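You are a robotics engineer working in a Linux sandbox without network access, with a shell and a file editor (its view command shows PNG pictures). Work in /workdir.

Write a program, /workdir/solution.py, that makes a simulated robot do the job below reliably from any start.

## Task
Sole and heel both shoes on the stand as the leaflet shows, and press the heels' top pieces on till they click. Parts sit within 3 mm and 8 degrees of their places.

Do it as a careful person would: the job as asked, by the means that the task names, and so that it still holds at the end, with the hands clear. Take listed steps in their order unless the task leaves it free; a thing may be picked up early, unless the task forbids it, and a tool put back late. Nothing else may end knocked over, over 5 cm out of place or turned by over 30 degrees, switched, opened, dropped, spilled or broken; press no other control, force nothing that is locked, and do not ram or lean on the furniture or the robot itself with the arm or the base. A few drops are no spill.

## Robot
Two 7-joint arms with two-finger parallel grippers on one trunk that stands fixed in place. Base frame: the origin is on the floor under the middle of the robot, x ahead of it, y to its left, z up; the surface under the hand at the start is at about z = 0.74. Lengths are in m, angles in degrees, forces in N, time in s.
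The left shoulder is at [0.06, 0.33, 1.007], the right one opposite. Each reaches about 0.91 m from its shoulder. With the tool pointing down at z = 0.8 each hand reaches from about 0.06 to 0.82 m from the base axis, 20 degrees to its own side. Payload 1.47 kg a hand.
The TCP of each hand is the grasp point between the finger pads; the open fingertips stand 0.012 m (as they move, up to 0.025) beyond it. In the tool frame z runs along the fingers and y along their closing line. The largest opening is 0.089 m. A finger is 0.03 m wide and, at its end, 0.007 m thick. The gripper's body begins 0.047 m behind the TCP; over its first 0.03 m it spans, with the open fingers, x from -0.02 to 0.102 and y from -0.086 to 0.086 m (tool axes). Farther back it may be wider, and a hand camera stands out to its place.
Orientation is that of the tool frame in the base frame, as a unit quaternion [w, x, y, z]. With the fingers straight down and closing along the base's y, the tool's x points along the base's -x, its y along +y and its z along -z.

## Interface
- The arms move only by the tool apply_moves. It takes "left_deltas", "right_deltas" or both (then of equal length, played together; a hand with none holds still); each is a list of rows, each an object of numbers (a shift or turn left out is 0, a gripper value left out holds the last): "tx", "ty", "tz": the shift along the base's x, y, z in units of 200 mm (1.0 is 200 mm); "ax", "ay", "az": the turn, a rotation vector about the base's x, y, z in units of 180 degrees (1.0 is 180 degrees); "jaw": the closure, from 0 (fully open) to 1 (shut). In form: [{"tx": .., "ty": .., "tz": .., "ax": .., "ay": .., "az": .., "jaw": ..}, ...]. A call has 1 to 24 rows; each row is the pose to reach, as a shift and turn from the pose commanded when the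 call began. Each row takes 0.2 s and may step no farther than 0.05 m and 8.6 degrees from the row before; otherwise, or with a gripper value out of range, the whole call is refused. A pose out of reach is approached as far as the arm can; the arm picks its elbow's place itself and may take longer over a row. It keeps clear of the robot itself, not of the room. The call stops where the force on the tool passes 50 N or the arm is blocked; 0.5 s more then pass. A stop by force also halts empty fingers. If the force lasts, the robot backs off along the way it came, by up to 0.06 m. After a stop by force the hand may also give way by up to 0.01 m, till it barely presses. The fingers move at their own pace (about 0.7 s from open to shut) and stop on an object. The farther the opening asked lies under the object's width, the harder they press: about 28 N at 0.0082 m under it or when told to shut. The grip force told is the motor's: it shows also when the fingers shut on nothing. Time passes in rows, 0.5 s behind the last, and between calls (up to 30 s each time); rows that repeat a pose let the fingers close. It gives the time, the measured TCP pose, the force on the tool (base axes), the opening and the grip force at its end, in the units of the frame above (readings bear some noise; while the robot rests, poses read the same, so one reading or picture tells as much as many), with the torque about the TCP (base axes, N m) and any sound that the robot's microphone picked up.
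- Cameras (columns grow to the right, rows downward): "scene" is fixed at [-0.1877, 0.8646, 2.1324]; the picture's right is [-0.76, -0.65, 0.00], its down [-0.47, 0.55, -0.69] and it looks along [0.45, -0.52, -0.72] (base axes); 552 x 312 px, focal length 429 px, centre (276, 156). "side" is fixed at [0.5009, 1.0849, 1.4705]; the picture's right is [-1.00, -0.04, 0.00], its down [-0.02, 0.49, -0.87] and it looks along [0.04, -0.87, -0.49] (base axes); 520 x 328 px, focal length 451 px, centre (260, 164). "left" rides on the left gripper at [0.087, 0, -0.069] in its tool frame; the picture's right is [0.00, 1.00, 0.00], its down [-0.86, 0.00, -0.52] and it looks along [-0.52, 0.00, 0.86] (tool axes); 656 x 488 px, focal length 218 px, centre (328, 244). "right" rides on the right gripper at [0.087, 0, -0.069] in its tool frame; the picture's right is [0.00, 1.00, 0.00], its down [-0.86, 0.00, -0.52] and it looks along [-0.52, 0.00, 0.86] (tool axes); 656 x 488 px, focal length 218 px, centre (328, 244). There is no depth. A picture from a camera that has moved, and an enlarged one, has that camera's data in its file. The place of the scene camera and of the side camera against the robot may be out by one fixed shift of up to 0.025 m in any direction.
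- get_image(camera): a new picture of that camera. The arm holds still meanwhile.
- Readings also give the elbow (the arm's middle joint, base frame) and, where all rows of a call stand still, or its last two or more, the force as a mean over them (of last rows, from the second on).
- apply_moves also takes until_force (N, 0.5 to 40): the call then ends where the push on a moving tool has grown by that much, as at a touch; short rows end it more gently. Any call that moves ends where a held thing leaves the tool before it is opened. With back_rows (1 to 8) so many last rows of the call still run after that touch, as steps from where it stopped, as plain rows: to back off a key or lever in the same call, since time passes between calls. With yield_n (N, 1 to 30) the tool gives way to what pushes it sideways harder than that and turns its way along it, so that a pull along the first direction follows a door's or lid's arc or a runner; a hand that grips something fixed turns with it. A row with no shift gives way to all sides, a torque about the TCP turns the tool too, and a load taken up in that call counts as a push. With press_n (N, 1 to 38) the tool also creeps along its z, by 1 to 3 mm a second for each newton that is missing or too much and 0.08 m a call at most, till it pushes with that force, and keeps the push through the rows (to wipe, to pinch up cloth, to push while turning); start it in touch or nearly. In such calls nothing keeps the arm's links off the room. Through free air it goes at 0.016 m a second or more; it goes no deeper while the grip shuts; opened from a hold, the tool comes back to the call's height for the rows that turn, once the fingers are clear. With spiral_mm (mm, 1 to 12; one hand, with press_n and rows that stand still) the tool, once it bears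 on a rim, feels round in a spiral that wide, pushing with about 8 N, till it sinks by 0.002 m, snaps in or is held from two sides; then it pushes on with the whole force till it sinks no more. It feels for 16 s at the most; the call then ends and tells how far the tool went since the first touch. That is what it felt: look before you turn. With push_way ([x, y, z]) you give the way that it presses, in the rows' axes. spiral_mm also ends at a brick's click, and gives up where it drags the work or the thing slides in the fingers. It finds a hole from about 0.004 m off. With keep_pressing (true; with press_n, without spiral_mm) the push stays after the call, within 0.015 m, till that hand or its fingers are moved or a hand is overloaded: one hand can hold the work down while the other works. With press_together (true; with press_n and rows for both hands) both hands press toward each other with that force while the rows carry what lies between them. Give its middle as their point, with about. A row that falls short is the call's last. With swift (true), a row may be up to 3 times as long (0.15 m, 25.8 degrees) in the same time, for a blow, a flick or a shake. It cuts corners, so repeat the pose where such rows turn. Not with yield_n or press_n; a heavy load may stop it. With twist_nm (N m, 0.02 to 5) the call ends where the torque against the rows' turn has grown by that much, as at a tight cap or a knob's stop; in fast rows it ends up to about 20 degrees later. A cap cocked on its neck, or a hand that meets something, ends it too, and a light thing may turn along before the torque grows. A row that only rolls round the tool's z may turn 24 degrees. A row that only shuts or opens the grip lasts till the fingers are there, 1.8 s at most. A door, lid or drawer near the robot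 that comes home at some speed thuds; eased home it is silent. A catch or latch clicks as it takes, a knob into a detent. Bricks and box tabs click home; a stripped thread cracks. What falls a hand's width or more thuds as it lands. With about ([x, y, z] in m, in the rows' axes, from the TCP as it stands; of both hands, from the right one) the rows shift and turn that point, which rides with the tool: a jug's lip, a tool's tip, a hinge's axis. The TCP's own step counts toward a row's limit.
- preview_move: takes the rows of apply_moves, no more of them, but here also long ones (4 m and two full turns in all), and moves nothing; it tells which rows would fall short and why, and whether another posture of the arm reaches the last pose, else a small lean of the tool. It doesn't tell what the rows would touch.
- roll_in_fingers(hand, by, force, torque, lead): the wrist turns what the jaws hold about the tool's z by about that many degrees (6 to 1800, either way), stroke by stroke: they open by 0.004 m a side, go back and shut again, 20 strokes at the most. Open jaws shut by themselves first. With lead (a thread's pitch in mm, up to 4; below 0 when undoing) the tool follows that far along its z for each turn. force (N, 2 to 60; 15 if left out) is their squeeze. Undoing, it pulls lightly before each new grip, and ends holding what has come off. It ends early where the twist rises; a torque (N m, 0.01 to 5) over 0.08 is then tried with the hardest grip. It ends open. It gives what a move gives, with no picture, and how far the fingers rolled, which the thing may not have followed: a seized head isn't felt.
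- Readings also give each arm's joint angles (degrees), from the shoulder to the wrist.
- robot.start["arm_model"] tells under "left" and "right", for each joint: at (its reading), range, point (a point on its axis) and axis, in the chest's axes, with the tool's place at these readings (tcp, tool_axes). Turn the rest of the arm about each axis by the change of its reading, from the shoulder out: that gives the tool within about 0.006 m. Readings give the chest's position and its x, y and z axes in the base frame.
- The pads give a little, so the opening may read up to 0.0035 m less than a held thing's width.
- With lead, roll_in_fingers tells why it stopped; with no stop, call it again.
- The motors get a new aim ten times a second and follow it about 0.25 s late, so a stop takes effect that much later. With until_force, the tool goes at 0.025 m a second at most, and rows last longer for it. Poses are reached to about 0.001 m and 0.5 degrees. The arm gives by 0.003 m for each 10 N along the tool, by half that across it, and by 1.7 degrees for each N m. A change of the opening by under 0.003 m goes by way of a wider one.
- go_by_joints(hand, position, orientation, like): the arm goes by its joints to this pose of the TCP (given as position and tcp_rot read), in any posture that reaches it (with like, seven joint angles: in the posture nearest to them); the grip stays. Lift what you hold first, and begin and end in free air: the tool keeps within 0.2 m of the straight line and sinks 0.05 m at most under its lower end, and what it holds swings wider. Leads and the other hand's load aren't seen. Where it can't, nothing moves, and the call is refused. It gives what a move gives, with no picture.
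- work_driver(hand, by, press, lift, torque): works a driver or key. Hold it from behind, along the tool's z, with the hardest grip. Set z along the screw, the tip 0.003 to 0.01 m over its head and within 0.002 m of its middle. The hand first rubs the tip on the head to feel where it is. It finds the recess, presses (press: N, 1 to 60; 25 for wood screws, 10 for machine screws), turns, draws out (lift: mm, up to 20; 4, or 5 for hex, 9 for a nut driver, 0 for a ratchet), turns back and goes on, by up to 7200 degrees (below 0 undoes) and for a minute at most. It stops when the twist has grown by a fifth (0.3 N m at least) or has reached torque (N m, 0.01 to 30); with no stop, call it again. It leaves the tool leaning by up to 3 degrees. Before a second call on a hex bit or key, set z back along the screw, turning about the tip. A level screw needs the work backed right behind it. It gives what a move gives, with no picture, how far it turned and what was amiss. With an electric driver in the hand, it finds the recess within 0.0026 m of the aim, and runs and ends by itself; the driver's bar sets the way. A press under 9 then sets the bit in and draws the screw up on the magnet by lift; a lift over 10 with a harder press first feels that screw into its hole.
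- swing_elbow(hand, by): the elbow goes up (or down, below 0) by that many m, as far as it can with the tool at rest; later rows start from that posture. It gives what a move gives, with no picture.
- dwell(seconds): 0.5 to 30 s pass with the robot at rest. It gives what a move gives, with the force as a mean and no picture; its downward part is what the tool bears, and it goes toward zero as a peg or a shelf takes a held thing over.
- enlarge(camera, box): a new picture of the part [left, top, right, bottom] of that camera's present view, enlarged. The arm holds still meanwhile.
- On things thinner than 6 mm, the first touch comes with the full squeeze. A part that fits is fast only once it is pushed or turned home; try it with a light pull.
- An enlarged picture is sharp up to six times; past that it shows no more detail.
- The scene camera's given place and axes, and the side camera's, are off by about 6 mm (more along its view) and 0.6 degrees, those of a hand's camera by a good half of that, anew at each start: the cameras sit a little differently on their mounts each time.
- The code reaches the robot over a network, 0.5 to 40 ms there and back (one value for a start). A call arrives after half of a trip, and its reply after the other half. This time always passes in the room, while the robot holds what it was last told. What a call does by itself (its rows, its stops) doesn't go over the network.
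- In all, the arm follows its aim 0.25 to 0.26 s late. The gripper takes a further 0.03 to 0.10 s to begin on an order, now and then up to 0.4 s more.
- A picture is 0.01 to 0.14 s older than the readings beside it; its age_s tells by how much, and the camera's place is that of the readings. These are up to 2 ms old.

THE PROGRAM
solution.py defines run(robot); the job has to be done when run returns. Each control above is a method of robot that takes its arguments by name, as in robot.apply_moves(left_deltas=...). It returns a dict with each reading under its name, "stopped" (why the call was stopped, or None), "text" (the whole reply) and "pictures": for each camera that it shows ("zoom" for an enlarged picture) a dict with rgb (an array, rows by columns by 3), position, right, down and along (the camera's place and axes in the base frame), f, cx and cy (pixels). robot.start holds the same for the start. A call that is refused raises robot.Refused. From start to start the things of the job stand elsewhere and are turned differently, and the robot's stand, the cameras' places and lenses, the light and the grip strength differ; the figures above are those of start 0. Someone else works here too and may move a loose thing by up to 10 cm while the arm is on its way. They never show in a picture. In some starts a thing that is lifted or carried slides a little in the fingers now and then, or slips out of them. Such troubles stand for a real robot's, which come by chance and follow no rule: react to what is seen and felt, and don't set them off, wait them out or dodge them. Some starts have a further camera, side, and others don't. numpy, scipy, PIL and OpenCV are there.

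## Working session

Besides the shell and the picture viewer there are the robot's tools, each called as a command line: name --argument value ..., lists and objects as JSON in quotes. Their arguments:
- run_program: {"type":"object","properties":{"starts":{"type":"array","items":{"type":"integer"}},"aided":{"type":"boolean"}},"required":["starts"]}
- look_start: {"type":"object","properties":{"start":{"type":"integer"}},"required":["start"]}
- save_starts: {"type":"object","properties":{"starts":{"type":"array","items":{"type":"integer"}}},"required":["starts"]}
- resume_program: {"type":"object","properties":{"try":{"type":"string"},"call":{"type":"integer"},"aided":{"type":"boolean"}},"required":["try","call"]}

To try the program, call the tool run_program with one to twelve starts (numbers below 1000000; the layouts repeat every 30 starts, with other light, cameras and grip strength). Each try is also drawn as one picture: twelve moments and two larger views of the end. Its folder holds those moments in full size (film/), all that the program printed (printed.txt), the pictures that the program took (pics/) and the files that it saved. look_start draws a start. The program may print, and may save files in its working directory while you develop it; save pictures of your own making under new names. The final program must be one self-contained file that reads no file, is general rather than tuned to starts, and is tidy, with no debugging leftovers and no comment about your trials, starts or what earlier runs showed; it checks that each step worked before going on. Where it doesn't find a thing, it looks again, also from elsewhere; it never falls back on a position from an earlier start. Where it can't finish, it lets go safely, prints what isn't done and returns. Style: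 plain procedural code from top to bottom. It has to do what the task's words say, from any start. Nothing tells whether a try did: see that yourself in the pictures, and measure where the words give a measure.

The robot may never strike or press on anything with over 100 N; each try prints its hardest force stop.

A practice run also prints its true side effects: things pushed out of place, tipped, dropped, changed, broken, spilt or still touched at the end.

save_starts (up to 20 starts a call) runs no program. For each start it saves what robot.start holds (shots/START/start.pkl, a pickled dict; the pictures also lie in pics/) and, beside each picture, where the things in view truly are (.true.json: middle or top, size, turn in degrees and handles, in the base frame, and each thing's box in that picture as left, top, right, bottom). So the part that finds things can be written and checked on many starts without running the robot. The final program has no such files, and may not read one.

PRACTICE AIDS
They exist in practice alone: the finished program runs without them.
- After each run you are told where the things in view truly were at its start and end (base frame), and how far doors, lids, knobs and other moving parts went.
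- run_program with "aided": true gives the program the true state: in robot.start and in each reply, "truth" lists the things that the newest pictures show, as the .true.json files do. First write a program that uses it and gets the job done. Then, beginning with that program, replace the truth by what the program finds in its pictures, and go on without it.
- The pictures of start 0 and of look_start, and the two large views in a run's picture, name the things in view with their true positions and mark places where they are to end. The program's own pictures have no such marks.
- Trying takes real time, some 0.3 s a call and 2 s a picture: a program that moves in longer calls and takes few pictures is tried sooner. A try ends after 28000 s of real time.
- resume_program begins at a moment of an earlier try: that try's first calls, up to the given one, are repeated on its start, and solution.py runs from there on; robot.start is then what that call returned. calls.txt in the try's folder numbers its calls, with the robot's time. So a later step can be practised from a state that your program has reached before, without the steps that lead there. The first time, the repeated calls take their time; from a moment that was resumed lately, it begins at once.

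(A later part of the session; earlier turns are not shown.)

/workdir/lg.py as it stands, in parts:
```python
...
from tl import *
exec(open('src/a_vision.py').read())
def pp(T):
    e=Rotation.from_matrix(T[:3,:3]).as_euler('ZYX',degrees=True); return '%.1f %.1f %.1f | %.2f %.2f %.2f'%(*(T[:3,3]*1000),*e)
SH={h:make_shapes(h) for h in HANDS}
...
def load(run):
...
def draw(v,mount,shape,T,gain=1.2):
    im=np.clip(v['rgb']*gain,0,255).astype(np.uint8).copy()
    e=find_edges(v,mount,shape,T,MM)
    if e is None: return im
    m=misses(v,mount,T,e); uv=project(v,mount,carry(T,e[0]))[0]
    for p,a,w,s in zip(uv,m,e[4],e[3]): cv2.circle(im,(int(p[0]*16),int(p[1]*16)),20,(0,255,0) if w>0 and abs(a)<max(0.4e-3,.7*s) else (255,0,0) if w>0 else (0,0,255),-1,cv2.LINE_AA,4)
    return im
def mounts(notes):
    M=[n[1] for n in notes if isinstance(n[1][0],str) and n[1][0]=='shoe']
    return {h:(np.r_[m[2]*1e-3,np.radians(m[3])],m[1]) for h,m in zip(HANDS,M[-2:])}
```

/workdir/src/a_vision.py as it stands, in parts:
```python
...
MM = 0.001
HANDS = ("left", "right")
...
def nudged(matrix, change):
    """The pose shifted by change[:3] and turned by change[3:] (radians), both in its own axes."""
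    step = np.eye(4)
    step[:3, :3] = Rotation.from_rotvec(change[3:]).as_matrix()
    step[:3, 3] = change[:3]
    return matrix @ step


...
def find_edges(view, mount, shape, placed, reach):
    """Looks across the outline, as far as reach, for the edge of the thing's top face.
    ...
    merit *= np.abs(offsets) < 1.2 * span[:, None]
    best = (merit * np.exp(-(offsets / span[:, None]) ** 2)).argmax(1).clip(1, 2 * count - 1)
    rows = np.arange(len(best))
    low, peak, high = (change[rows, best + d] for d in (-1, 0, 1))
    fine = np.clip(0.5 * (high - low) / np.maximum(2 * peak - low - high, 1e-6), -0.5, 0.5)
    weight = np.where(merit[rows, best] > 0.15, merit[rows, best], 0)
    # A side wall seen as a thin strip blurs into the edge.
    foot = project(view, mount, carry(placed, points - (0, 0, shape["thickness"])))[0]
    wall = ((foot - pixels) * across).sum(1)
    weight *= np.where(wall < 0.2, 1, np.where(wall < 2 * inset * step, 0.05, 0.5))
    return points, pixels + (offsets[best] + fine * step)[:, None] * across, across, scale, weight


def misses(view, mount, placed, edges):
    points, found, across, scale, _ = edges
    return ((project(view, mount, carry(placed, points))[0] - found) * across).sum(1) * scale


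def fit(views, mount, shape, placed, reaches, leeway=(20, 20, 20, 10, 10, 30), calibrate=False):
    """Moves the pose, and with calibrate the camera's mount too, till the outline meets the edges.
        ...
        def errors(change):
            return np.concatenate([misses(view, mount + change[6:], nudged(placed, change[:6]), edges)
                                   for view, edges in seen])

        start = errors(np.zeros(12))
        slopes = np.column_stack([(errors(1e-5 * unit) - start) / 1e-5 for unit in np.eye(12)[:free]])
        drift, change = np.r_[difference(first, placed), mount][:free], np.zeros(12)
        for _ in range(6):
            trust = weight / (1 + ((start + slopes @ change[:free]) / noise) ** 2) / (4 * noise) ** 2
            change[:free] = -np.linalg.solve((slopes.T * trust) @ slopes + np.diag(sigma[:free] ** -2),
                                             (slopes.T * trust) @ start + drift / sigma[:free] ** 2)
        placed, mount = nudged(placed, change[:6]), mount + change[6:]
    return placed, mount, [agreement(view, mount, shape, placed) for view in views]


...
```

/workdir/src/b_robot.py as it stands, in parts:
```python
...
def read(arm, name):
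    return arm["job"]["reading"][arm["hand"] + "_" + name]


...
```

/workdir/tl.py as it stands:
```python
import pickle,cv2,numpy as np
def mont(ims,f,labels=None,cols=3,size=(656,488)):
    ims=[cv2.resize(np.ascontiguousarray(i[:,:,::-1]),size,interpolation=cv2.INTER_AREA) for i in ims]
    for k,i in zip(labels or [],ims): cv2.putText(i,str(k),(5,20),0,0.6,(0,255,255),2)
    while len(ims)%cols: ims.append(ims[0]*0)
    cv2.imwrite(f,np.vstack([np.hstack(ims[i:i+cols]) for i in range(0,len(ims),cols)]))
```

```bash
cd /workdir && cat runs/015_start6/printed.txt
```

```text
zero [0. 0. 0.] 15.9 [-0.1  0.1  0. ] [19.1, 50.8, 25.7, 49.8, -33.1, 67.5, 42.0]
zero [0. 0. 0.] 16.9 [-0.1  0.1  0. ] [19.1, 50.8, 25.7, 49.8, -33.1, 67.5, 42.0]
zero [0. 0. 0.] 17.8 [-0.1  0.1  0. ] [19.1, 50.8, 25.7, 49.8, -33.1, 67.5, 42.0]
step [0.  0.4 0. ] 18.7 [ 0.6  0.5 -1. ] [19.1, 50.9, 25.7, 49.8, -33.1, 67.3, 42.0]
step [0.  0.4 0. ] 19.6 [ 0.6 -0.  -0.9] [19.1, 50.9, 25.7, 49.8, -33.1, 67.3, 42.0]
step [0.  0.4 0. ] 20.5 [ 1.4  0.2 -0.8] [19.0, 51.0, 25.7, 49.6, -33.1, 67.4, 41.9]
step [0.  0.4 0. ] 21.4 [ 1.3 -0.3 -0.9] [19.0, 51.0, 25.7, 49.6, -33.1, 67.4, 41.9]
step [0.  0.4 0. ] 22.4 [ 1.2  0.7 -1.1] [18.8, 50.7, 25.7, 50.1, -33.0, 67.2, 41.8]
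step [0.  0.4 0. ] 23.3 [ 1.3  0.3 -1. ] [18.8, 50.8, 25.7, 50.1, -33.0, 67.2, 41.8]
step [ 0.  -0.4  0. ] 24.2 [ 1.3  0.7 -1. ] [18.8, 50.8, 25.7, 50.1, -33.0, 67.2, 41.8]
step [ 0.  -0.4  0. ] 25.1 [ 1.3  1.1 -1. ] [18.8, 50.8, 25.7, 50.1, -33.0, 67.2, 41.8]
step [ 0.  -0.4  0. ] 26.0 [ 0.6  0.9 -1.1] [18.8, 50.6, 25.7, 50.3, -33.0, 67.1, 42.0]
step [ 0.  -0.4  0. ] 26.9 [ 0.6  1.4 -1.1] [18.8, 50.6, 25.7, 50.3, -33.0, 67.1, 42.0]
step [ 0.  -0.4  0. ] 27.8 [ 0.6  1.8 -1.1] [18.8, 50.6, 25.7, 50.3, -33.0, 67.1, 42.0]
step [ 0.  -0.4  0. ] 28.7 [ 0.7  0.7 -1.2] [19.1, 50.9, 25.7, 49.9, -33.1, 67.3, 42.0]
step [0.4 0.  0. ] 29.6 [ 0.2  0.7 -1.2] [19.1, 50.9, 25.7, 49.9, -33.1, 67.3, 42.0]
step [0.4 0.  0. ] 30.6 [-0.2  0.7 -1.2] [19.1, 50.9, 25.7, 49.9, -33.1, 67.3, 42.0]
step [0.4 0.  0. ] 31.5 [ 0.1  0.  -1.9] [19.2, 51.2, 25.6, 49.4, -33.1, 67.4, 41.9]
step [0.4 0.  0. ] 32.4 [ 0.5  0.7 -1.4] [19.2, 51.4, 25.6, 49.1, -33.1, 67.5, 41.8]
step [0.4 0.  0. ] 33.3 [ 0.   0.6 -1.5] [19.2, 51.4, 25.6, 49.1, -33.1, 67.5, 41.8]
step [0.4 0.  0. ] 34.2 [ 0.7  1.4 -1.8] [19.2, 51.5, 25.6, 48.9, -33.0, 67.6, 41.6]
step [-0.4  0.   0. ] 35.1 [ 1.1  1.4 -1.8] [19.2, 51.5, 25.6, 48.9, -33.0, 67.6, 41.6]
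step [-0.4  0.   0. ] 36.0 [ 0.3  0.9 -1.6] [19.3, 51.3, 25.6, 49.1, -33.0, 67.5, 41.8]
step [-0.4  0.   0. ] 37.0 [ 0.1  1.4 -1.8] [19.0, 51.0, 25.6, 49.8, -33.0, 67.3, 41.9]
step [-0.4  0.   0. ] 37.9 [-0.4  0.7 -1.6] [19.1, 50.8, 25.6, 50.0, -33.0, 67.2, 42.0]
step [-0.4  0.   0. ] 38.8 [ 0.1  0.8 -1.6] [19.1, 50.9, 25.6, 50.0, -33.0, 67.2, 42.0]
step [-0.4  0.   0. ] 39.7 [ 0.5  0.8 -1.6] [19.1, 50.9, 25.6, 50.0, -33.0, 67.2, 42.0]
step [ 0.   0.  -0.4] 40.6 [ 0.5  0.8 -1.2] [19.1, 50.9, 25.6, 50.0, -33.0, 67.2, 42.0]
step [ 0.   0.  -0.4] 41.5 [ 0.5  0.8 -0.8] [19.1, 50.9, 25.6, 50.0, -33.0, 67.2, 42.0]
step [ 0.   0.  -0.4] 42.4 [ 0.4  0.7 -1.3] [19.0, 50.8, 25.6, 50.2, -33.0, 67.0, 42.0]
step [ 0.   0.  -0.4] 43.3 [ 0.4  0.7 -0.8] [19.0, 50.8, 25.6, 50.2, -33.0, 67.0, 42.0]
step [ 0.   0.  -0.4] 44.2 [ 1.3 -0.1 -1.5] [19.2, 51.2, 25.5, 49.7, -33.1, 67.1, 42.0]
step [ 0.   0.  -0.4] 45.2 [ 1.9  1.2 -1.6] [19.0, 51.1, 25.5, 49.9, -33.0, 67.0, 41.9]
back [0.  1.5 0. ] 46.1 [ 1.4  1.5 -2. ] [18.7, 50.7, 25.6, 50.8, -33.0, 66.6, 42.0]
back [ 0.  -1.5  0. ] 47.0 [ 1.1  1.2 -1.8] [18.9, 50.8, 25.5, 50.5, -33.0, 66.7, 42.1]
back [0.  1.5 0. ] 47.9 [ 1.5  0.5 -2.1] [18.9, 50.9, 25.5, 50.3, -33.0, 66.8, 42.0]
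back [ 0.  -1.5  0. ] 48.8 [ 0.8  1.3 -2.2] [18.9, 50.8, 25.5, 50.5, -33.0, 66.7, 42.1]
back [0.  1.5 0. ] 49.7 [ 1.   1.3 -2. ] [18.7, 50.6, 25.6, 51.0, -33.0, 66.5, 42.1]
back [ 0.  -1.5  0. ] 50.6 [ 2.6  1.3 -1.9] [19.1, 51.3, 25.4, 49.7, -33.0, 67.0, 41.9]
hold [0.  1.5 0. ] 52.8 [ 1.9  1.4 -1.5] [18.8, 50.8, 25.5, 50.5, -32.9, 66.7, 41.9]
hold [ 0.  -1.5  0. ] 54.9 [ 1.9  0.8 -1.2] [19.2, 51.2, 25.4, 49.7, -32.9, 67.1, 41.9]
hold [0.  1.5 0. ] 57.0 [ 1.9  0.9 -1.3] [18.9, 50.9, 25.4, 50.2, -32.9, 66.9, 41.8]
hold [ 0.  -1.5  0. ] 59.1 [ 1.8  0.6 -1.1] [19.2, 51.2, 25.4, 49.7, -32.9, 67.1, 41.9]
hold [0.  1.5 0. ] 61.2 [ 1.1  1.2 -1.1] [18.8, 50.6, 25.5, 50.8, -32.8, 66.6, 42.0]
hold [ 0.  -1.5  0. ] 63.3 [ 0.9  1.2 -1.3] [19.0, 50.8, 25.4, 50.4, -32.9, 66.8, 42.0]
slow [0.  1.5 0. ] 65.4 [ 0.9 -0.3 -1.3] [19.0, 50.8, 25.4, 50.4, -32.9, 66.8, 42.0]
slow [ 0.  -1.5  0. ] 67.5 [ 0.2  0.5 -1.2] [19.1, 50.7, 25.4, 50.5, -32.9, 66.8, 42.1]
slow [0.  1.5 0. ] 69.6 [-0.2  0.  -1.3] [18.9, 50.4, 25.4, 51.1, -32.8, 66.5, 42.2]
slow [ 0.  -1.5  0. ] 71.8 [ 1.2 -0.7 -1.8] [19.4, 51.2, 25.2, 49.7, -32.8, 67.0, 42.0]
slow [0.  1.5 0. ] 73.9 [ 0.4  0.  -1.6] [19.0, 50.6, 25.3, 50.8, -32.8, 66.6, 42.0]
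slow [ 0.  -1.5  0. ] 76.0 [ 1.1  0.6 -1.5] [19.2, 50.9, 25.2, 50.1, -32.8, 66.9, 42.0]
dither [0.  1.5 0. ] 78.3 [ 0.4  0.2 -2.8] [19.0, 50.6, 25.1, 51.0, -32.6, 66.4, 42.0]
dither [ 0.  -1.5  0. ] 80.6 [-0.7  0.4 -0.4] [19.1, 50.1, 25.0, 51.4, -32.6, 66.3, 42.3]
dither [0.  1.5 0. ] 82.9 [ 0.3  0.6 -1.8] [19.0, 50.1, 24.8, 51.6, -32.4, 66.1, 42.2]
dither [ 0.  -1.5  0. ] 85.2 [ 0.5  0.4 -1.4] [19.4, 50.6, 24.7, 50.7, -32.4, 66.5, 42.1]
dither [0.  1.5 0. ] 87.5 [ 1.2  1.2 -2.3] [19.1, 50.3, 24.6, 51.3, -32.2, 66.1, 42.0]
dither [ 0.  -1.5  0. ] 90.0 [-0.1 -0.2 -1.5] [19.6, 50.5, 24.3, 50.7, -32.1, 66.4, 42.1]
down [ 0.  0. -3.] 91.1 [-0.4  0.8 -1.5] [19.2, 50.1, 24.3, 52.0, -32.1, 65.6, 42.3]
down [ 0.  0. -3.] 92.2 [ 0.4  0.6 -1.5] [19.3, 50.4, 24.2, 52.0, -32.2, 65.3, 42.4]
down [ 0.  0. -3.] 93.3 [-0.2  0.8 -1.3] [19.1, 50.2, 24.2, 52.8, -32.2, 64.8, 42.5]
down [ 0.  0. -3.] 94.4 [-0.1  0.7 -2. ] [19.0, 50.2, 24.1, 53.2, -32.3, 64.4, 42.7]
down [ 0.  0. -3.] 95.5 [-0.3  0.6 -1.2] [19.0, 50.2, 24.1, 53.7, -32.3, 64.0, 42.9]
down [ 0.  0. -3.] 96.6 [ 0.3  0.1 -0.8] [19.0, 50.5, 24.0, 53.6, -32.4, 63.7, 42.9]
downU [ 0.  0. -3.] 97.7 [ 0.5  1.4 -1.2] [18.7, 50.3, 24.0, 54.5, -32.4, 63.0, 43.1]
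downU [ 0.  0. -3.] 98.8 [ 0.6 -0.1 -1.5] [18.9, 50.6, 23.9, 54.5, -32.5, 62.8, 43.3]
downU [ 0.  0. -3.] 100.0 [ 0.5  1.1 -2.3] [18.6, 50.4, 23.8, 55.4, -32.5, 62.1, 43.4]
downU [ 0.  0. -3.] 101.1 [ 0.9  0.3 -2.9] [18.7, 50.6, 23.7, 55.6, -32.6, 61.7, 43.6]
downU [ 0.  0. -3.] 102.2 [ 0.6  0.  -2.2] [18.7, 50.7, 23.6, 55.8, -32.7, 61.4, 43.7]
downU [ 0.  0. -3.] 103.4 [ 2.   1.9 -1.4] [18.5, 50.7, 23.6, 56.2, -32.7, 61.0, 43.7]
```

```bash
cd /workdir && cat > t7.py <<'E'
from lg import *
V,N,C=load(14); M=mounts(N); ims=[]
def last(tag,n): return [x[1] for x in N if isinstance(x[1][0],str) and x[1][0]==tag and x[0]==n][-1]
for n,h,tag in ((106,'left','in hand'),(134,'right','in hand'),(117,'left','measure')):
    T=[a for a in last(tag,n) if isinstance(a,np.ndarray) and a.shape==(4,4)][0]
    ims.append(draw(V[n],M[h][0],SH[h]['cork filler'],T))
ims+=[V[134]['rgb'],draw(V[117],M['left'][0],SH['left']['shoe'],M['left'][1]),draw(V[134],M['right'][0],SH['right']['shoe'],M['right'][1])]
mont(ims,'v/a.png')
E
python3 t7.py
```

```text
(no output)
```

View /workdir/v/a.png

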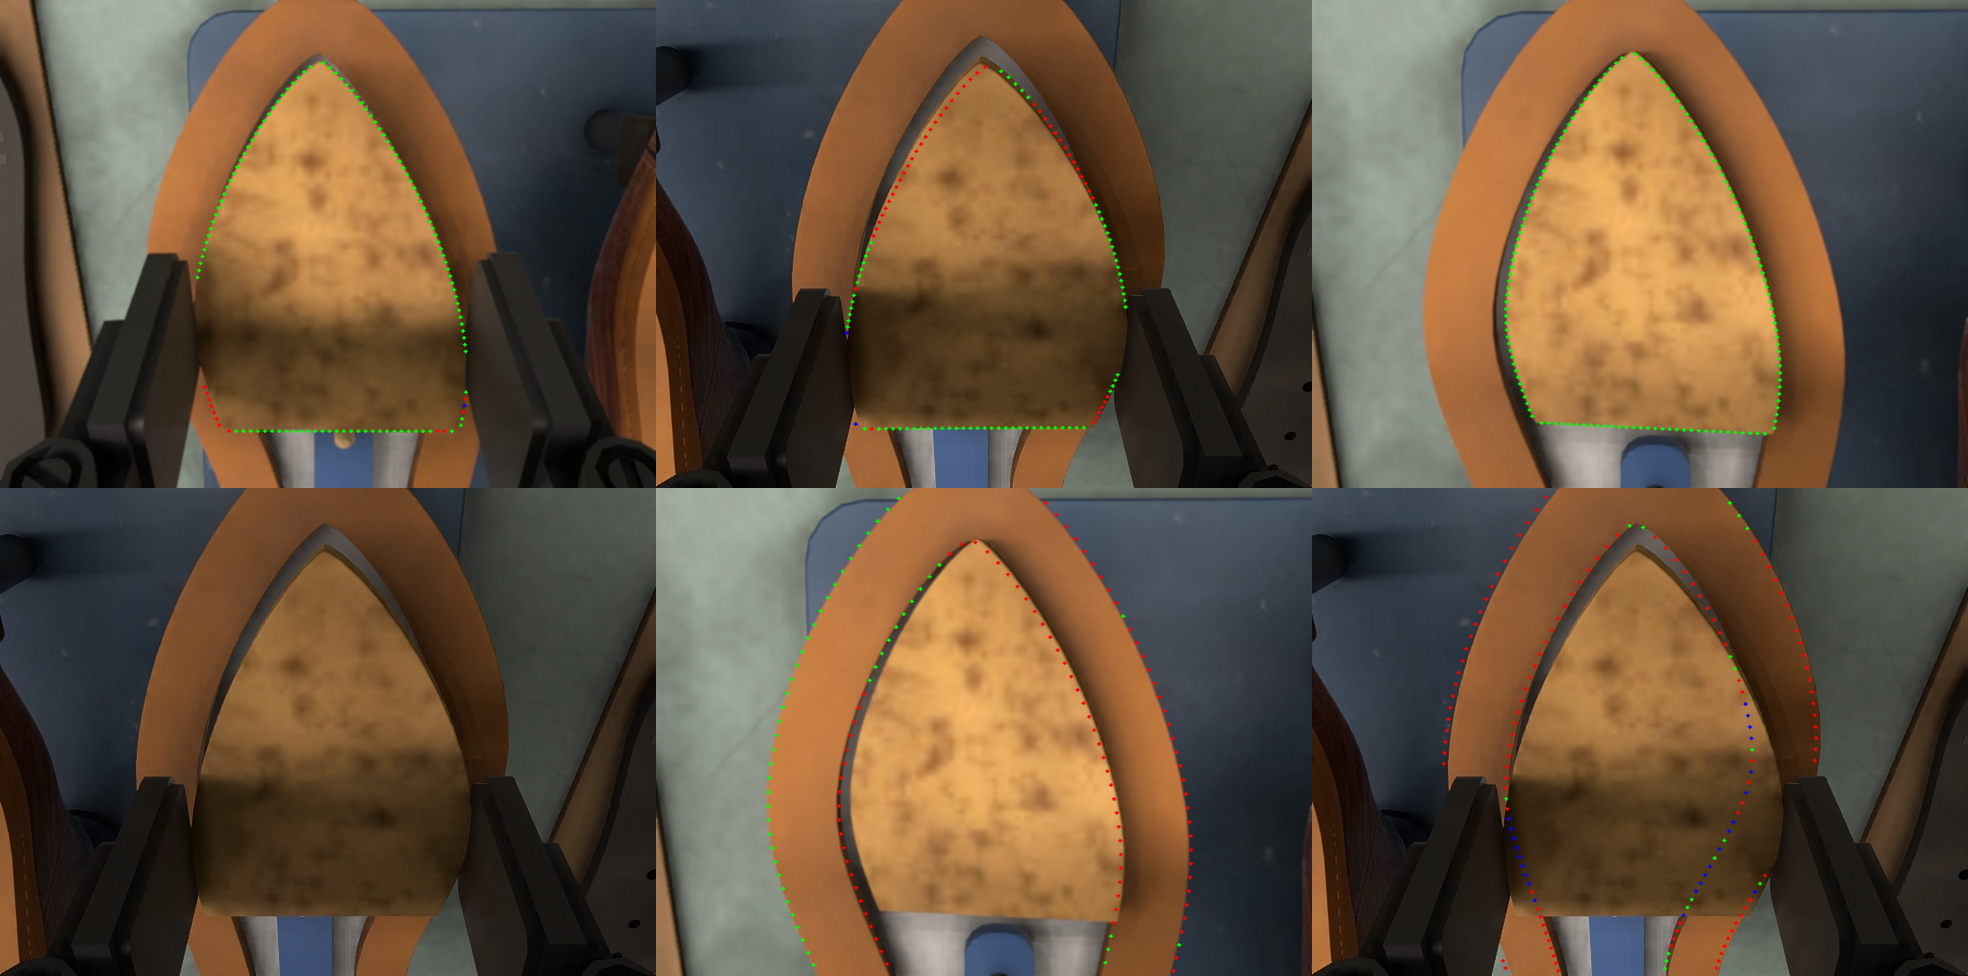

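```bash
cd /workdir && cat > t8.py <<'E'
from lg import *
import matplotlib; matplotlib.use('Agg'); import matplotlib.pyplot as plt
fig,ax=plt.subplots(4,2,figsize=(18,12))
for j,run in enumerate((13,14)):
  V,N,C=load(run); M=mounts(N)
  for i,h in enumerate(HANDS):
    ks=[k for k in V if V[k]['hand']==h and V[k]['f']>220 and k<36]
    m,T=M[h]; sh=SH[h]['shoe']; print(run,h,ks,pp(T),np.round(m[:3]*1000,2),np.round(np.degrees(m[3:]),2))
    for k in ks:
        v=V[k]; e=find_edges(v,m,sh,T,1.2*MM); r=-misses(v,m,T,e)*1000
        idx=cKDTree(sh['points']).query(e[0])[1]; ok=e[4]>0.3
        ax[2*j+i,0].plot(idx[ok],r[ok],'.',label=str(k))
        T2,_,s=fit([v],m,sh,T,(1,1,.7),(20,20,20,.05,.05,30)); print('   ',k,pp(T2),s,v['f'], C[k][3]['pictures']['zoom']['age_s'])
        e=find_edges(v,m,sh,T2,1.2*MM); r=-misses(v,m,T2,e)*1000
        idx=cKDTree(sh['points']).query(e[0])[1]; ok=e[4]>0.3
        ax[2*j+i,1].plot(idx[ok],r[ok],'.',label=str(k))
    for a in ax[2*j+i]: a.set_ylim(-1,1); a.grid(); a.legend()
plt.tight_layout(); plt.savefig('v/a.png',dpi=100)
print([(i,np.round(p[:2]*1000).tolist()) for i,p in enumerate(sh['points']) if i%15==0])
E
python3 t8.py
```

```text
Traceback (most recent call last):
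  File "/workdir/t8.py", line 2, in <module>
    import matplotlib; matplotlib.use('Agg'); import matplotlib.pyplot as plt
    ^^^^^^^^^^^^^^^^^
ModuleNotFoundError: No module named 'matplotlib'
```

View /workdir/v/a.png

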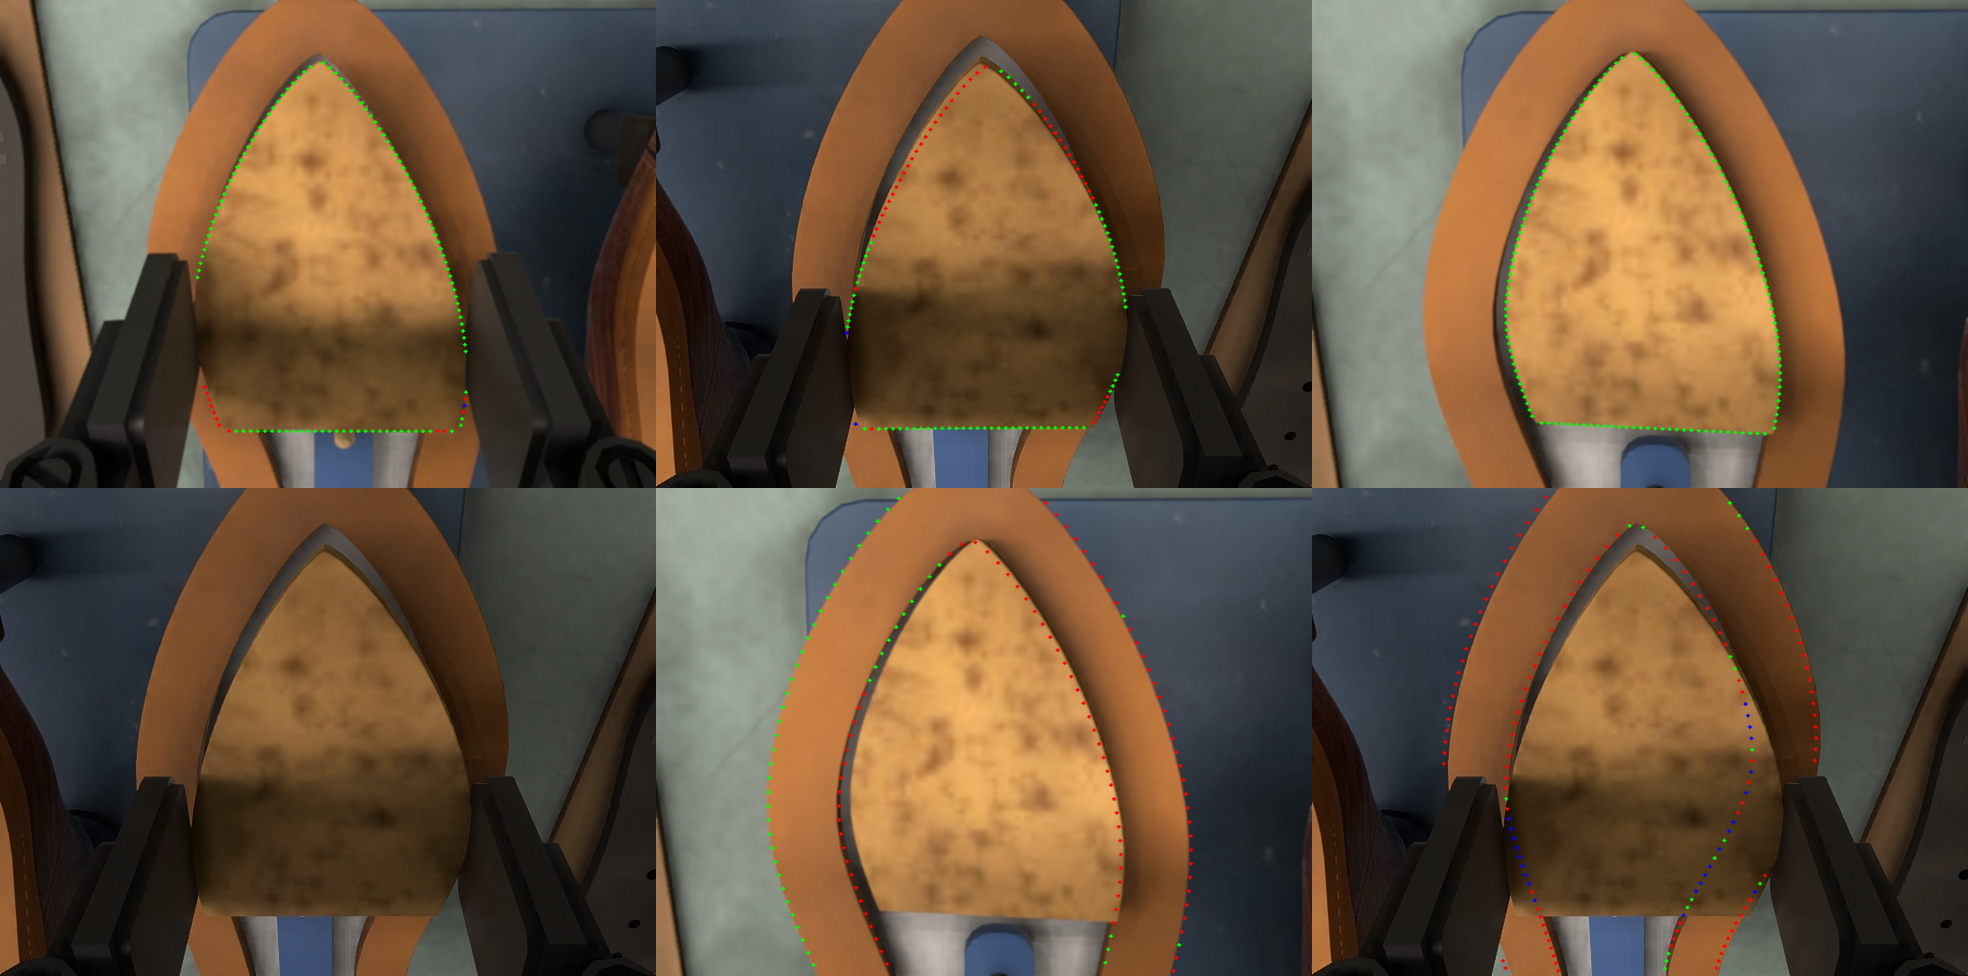

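```bash
cd /workdir && cat >> tl.py <<'E'
COL=[(255,60,60),(60,200,60),(80,120,255),(230,200,0),(220,60,220),(0,220,220),(255,255,255)]*5
def plot(series,xr,yr,size=(900,280)):
    im=np.zeros((size[1],size[0],3),np.uint8)
    for y in np.linspace(*yr,5): cv2.line(im,(0,int((yr[1]-y)/(yr[1]-yr[0])*size[1])),(size[0],int((yr[1]-y)/(yr[1]-yr[0])*size[1])),(70,70,70),1)
    for x in range(int(xr[0]),int(xr[1]),30): cv2.putText(im,str(x),(int((x-xr[0])/(xr[1]-xr[0])*size[0]),size[1]-3),0,.4,(200,200,200))
    for c,(X,Y) in zip(COL,series):
        for x,y in zip(X,Y): cv2.circle(im,(int((x-xr[0])/(xr[1]-xr[0])*size[0]),int((yr[1]-y)/(yr[1]-yr[0])*size[1])),2,c,-1)
    return im
E
cat > t8.py <<'E'
from lg import *
ims=[]
for j,run in enumerate((13,14)):
  V,N,C=load(run); M=mounts(N)
  for i,h in enumerate(HANDS):
    ks=[k for k in V if V[k]['hand']==h and V[k]['f']>220 and k<36]
    m,T=M[h]; sh=SH[h]['shoe']; print(run,h,ks,pp(T),np.round(m[:3]*1000,2),np.round(np.degrees(m[3:]),2))
    S=[[],[]]
    for k in ks:
        v=V[k]
        T2,_,s=fit([v],m,sh,T,(1,1,.7),(20,20,20,.05,.05,30)); print('   ',k,pp(T2),s,v['f'], C[k][3]['pictures']['zoom']['age_s'])
        for q,TT in enumerate((T,T2)):
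            e=find_edges(v,m,sh,TT,1.2*MM); r=-misses(v,m,TT,e)*1000
            idx=cKDTree(sh['points']).query(e[0])[1]; ok=e[4]>0.3
            S[q].append((idx[ok],r[ok]))
    ims+=[plot(s,(0,330),(-1,1)) for s in S]
mont(ims,'v/a.png',cols=2,size=(900,280))
print([(i,np.round(p[:2]*1000).tolist()) for i,p in enumerate(sh['points']) if i%15==0])
E
python3 t8.py
```

```text
13 left [7, 9, 11, 13, 15] 590.0 -24.9 871.2 | -0.17 -0.01 -0.01 [-3.2  -0.23 -7.34] [-0.12 -0.1   0.23]
    7 589.9 -24.8 871.3 | -0.20 -0.01 -0.01 [0.8576051779935275] 452.8 0.051
    9 590.0 -24.9 871.2 | -0.19 -0.01 -0.02 [0.8802588996763754] 432.1 0.038
    11 589.8 -25.0 871.1 | -0.17 -0.01 -0.01 [0.8382838283828383] 348.9 0.04
    13 589.9 -24.9 871.1 | -0.19 -0.01 -0.01 [0.8155339805825242] 443.4 0.051
    15 590.3 -24.8 871.0 | -0.15 -0.01 -0.01 [0.6931407942238267] 358.3 0.042
13 right [26, 28, 30, 32, 34] 589.6 -145.0 871.0 | 0.22 0.01 -0.00 [-0.22  3.33 -0.35] [-0.05 -0.17 -0.05]
    26 589.6 -145.0 870.9 | 0.21 0.01 -0.00 [0.9093851132686084] 458.6 0.049
    28 589.5 -145.0 871.0 | 0.22 0.01 -0.00 [0.889967637540453] 439.7 0.04
    30 589.7 -144.9 871.2 | 0.21 0.01 -0.00 [0.9352750809061489] 346.3 0.041
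    32 589.4 -145.0 871.1 | 0.24 0.01 -0.00 [0.9223300970873787] 436.1 0.029
    34 589.4 -145.1 870.9 | 0.24 0.02 -0.00 [0.8363636363636363] 356.7 0.03
14 left [7, 9, 11, 13, 15] 589.9 -24.8 871.1 | -0.18 -0.01 -0.01 [-3.28 -0.22 -7.27] [-0.12 -0.09  0.22]
    7 589.9 -24.7 871.2 | -0.19 -0.01 -0.01 [0.8640776699029126] 456.7 0.024
    9 590.0 -24.8 871.1 | -0.18 -0.01 -0.02 [0.8737864077669902] 429.5 0.045
    11 589.8 -24.9 871.0 | -0.17 -0.01 -0.02 [0.8403908794788274] 347.7 0.036
    13 589.9 -24.8 871.0 | -0.18 -0.01 -0.02 [0.8090614886731392] 441.5 0.027
    15 590.2 -24.8 870.9 | -0.13 -0.01 -0.02 [0.7025089605734767] 355.9 0.038
14 right [26, 28, 30, 32, 34] 589.5 -145.3 871.1 | 0.39 0.01 -0.00 [ 0.04  3.71 -0.31] [ 0.06 -0.15 -0.22]
    26 589.6 -145.3 870.9 | 0.37 0.00 -0.00 [0.8964401294498382] 458.6 0.023
    28 589.4 -145.4 871.1 | 0.42 0.01 -0.00 [0.889967637540453] 439.7 0.034
    30 589.7 -145.3 871.1 | 0.40 0.00 -0.00 [0.9320388349514563] 345.5 0.022
    32 589.4 -145.3 871.3 | 0.40 0.01 -0.00 [0.9255663430420712] 437.4 0.033
    34 589.6 -145.5 871.2 | 0.42 0.01 -0.00 [0.8722627737226277] 357.6 0.024
[(0, [-37.0, 0.0]), (15, [-8.0, -30.0]), (30, [36.0, -27.0]), (45, [81.0, -28.0]), (60, [124.0, -43.0]), (75, [168.0, -37.0]), (90, [204.0, -12.0]), (105, [185.0, 24.0]), (120, [144.0, 41.0]), (135, [99.0, 40.0]), (150, [55.0, 33.0]), (165, [10.0, 32.0]), (180, [-31.0, 17.0]), (195, [60.0, -10.0]), (210, [104.0, -20.0]), (225, [147.0, -28.0]), (240, [187.0, -8.0]), (255, [163.0, 19.0]), (270, [119.0, 29.0]), (285, [74.0, 21.0]), (300, [30.0, 14.0])]
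```

View /workdir/v/a.png

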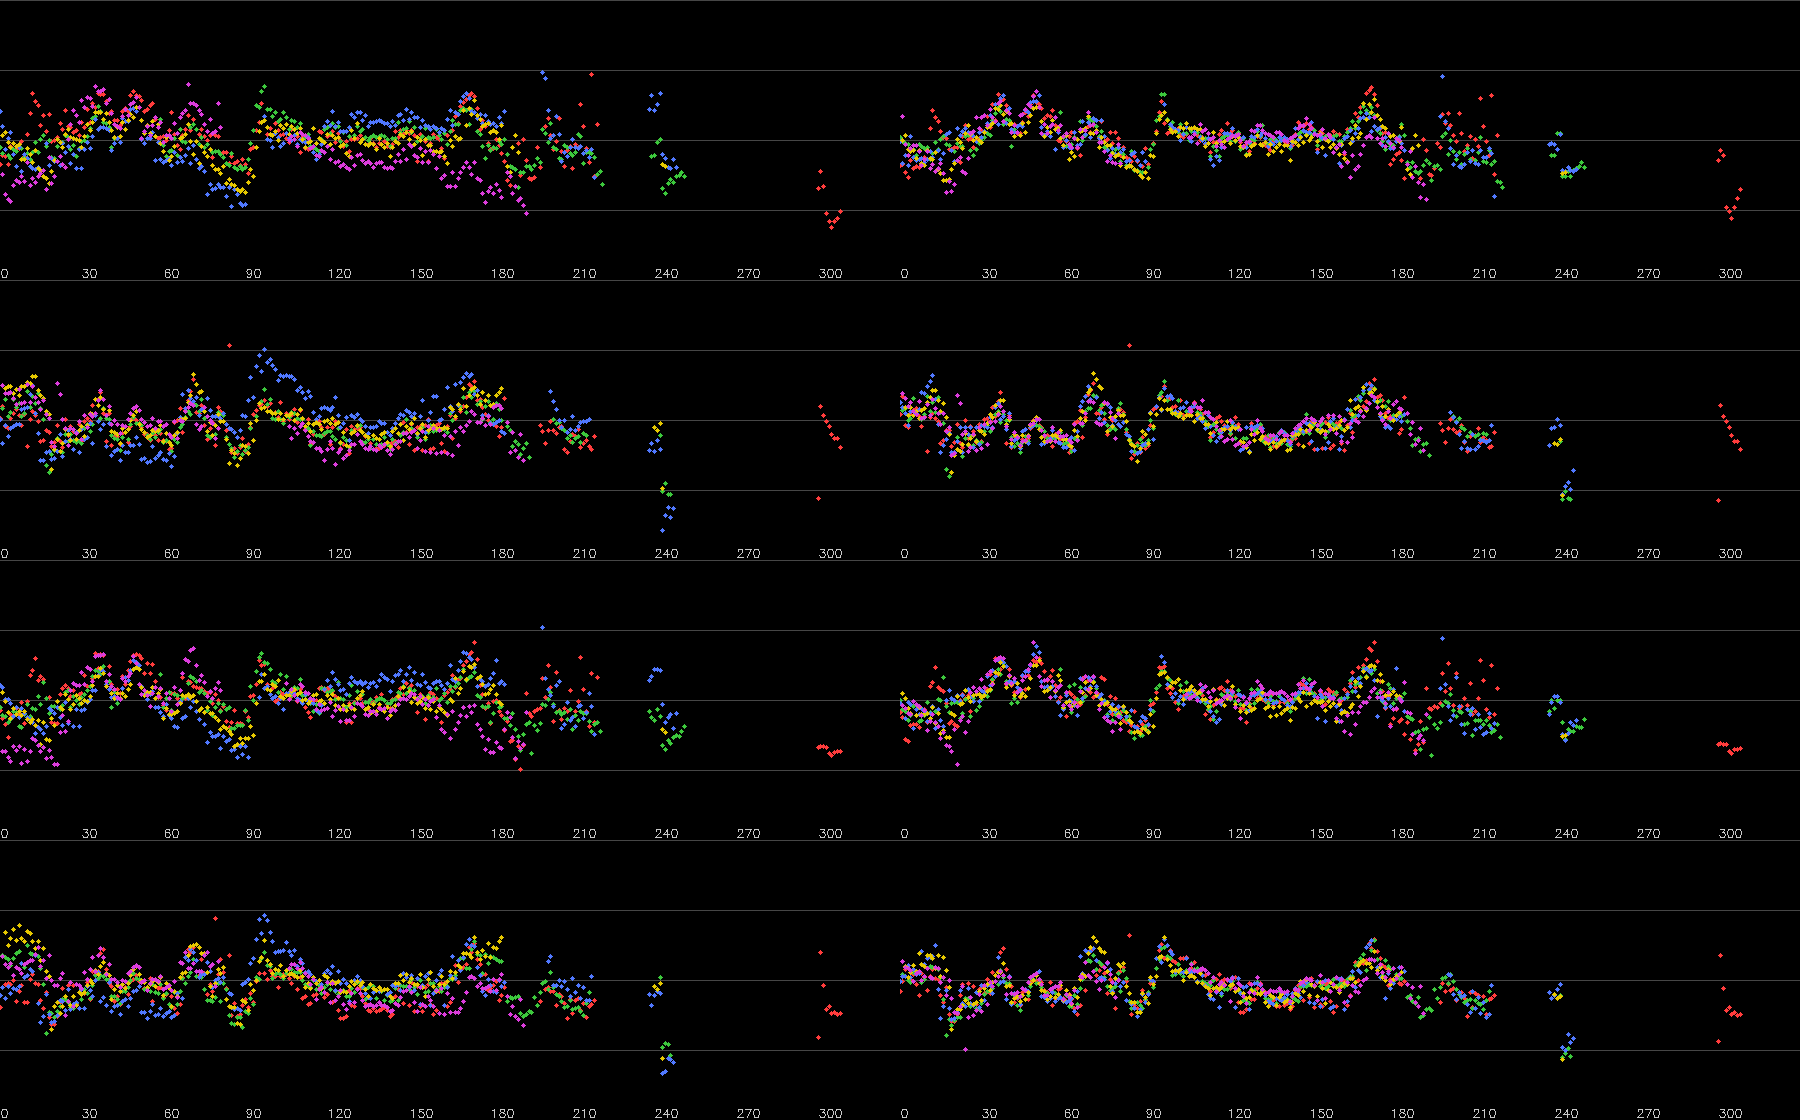

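```bash
cd /workdir && python3 - <<'E'
s=open('src/a_vision.py').read()
s=s.replace('''    wall = ((foot - pixels) * across).sum(1)
    weight *= np.where(wall < 0.2, 1, np.where(wall < 2 * inset * step, 0.05, 0.5))
    return points, pixels + (offsets[best] + fine * step)[:, None] * across, across, scale, weight
''','''    wall = ((foot - pixels) * across).sum(1).clip(0)
    strip = np.where(wall < 2 * inset * step, wall, 0)
    weight *= np.where(wall > strip, 0.5, 1 / (1 + (strip * scale / (0.3 * MM)) ** 2))
    return points, pixels + (offsets[best] + fine * step - 0.3 * strip)[:, None] * across, across, scale, weight
''')
s=s.replace("/ (4 * noise) ** 2","/ (2 * noise) ** 2")
open('src/a_vision.py','w').write(s)
E
cat > t7.py <<'E'
from lg import *
V,N,C=load(14); M=mounts(N); ims=[]
def last(tag,n): return [x[1] for x in N if isinstance(x[1][0],str) and x[1][0]==tag and x[0]==n][-1]
for n,h,tag,nm in ((106,'left','in hand','cork filler'),(134,'right','in hand','cork filler')):
    T=[a for a in last(tag,n) if isinstance(a,np.ndarray) and a.shape==(4,4)][0]
    l=last(tag,n); T0=T@np.linalg.inv(nudged(np.eye(4),np.r_[l[1]*1e-3,np.radians(l[2])]))
    T,_,s=fit([V[n]],M[h][0],SH[h][nm],T0,(4,3,2,1,.7,.7),leeway=(5,3,2,1,3,5)); print(pp(T0),'->',pp(T),s)
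    ims.append(draw(V[n],M[h][0],SH[h][nm],T))
    T,_,s=fit([V[n]],M[h][0],SH[h][nm],T0,(4,3,2,1.5,1,.7,.7),leeway=(9,9,9,9,9,9)); print(pp(T),s)
    ims.append(draw(V[n],M[h][0],SH[h][nm],T))
mont(ims,'v/a.png',cols=2)
E
python3 t7.py
```

```text
723.5 -24.2 896.6 | -0.26 0.13 -0.21 -> 723.5 -24.7 897.8 | -0.32 -0.27 -1.65 [0.9349593495934959]
723.5 -24.7 897.8 | -0.24 -0.57 -2.49 [0.967479674796748]
723.8 -146.0 896.3 | 0.35 0.16 -0.01 -> 724.9 -147.1 897.1 | 2.56 -0.19 -1.97 [0.9159663865546218]
724.9 -147.1 897.1 | 2.70 -0.37 -2.33 [0.9663865546218487]
```

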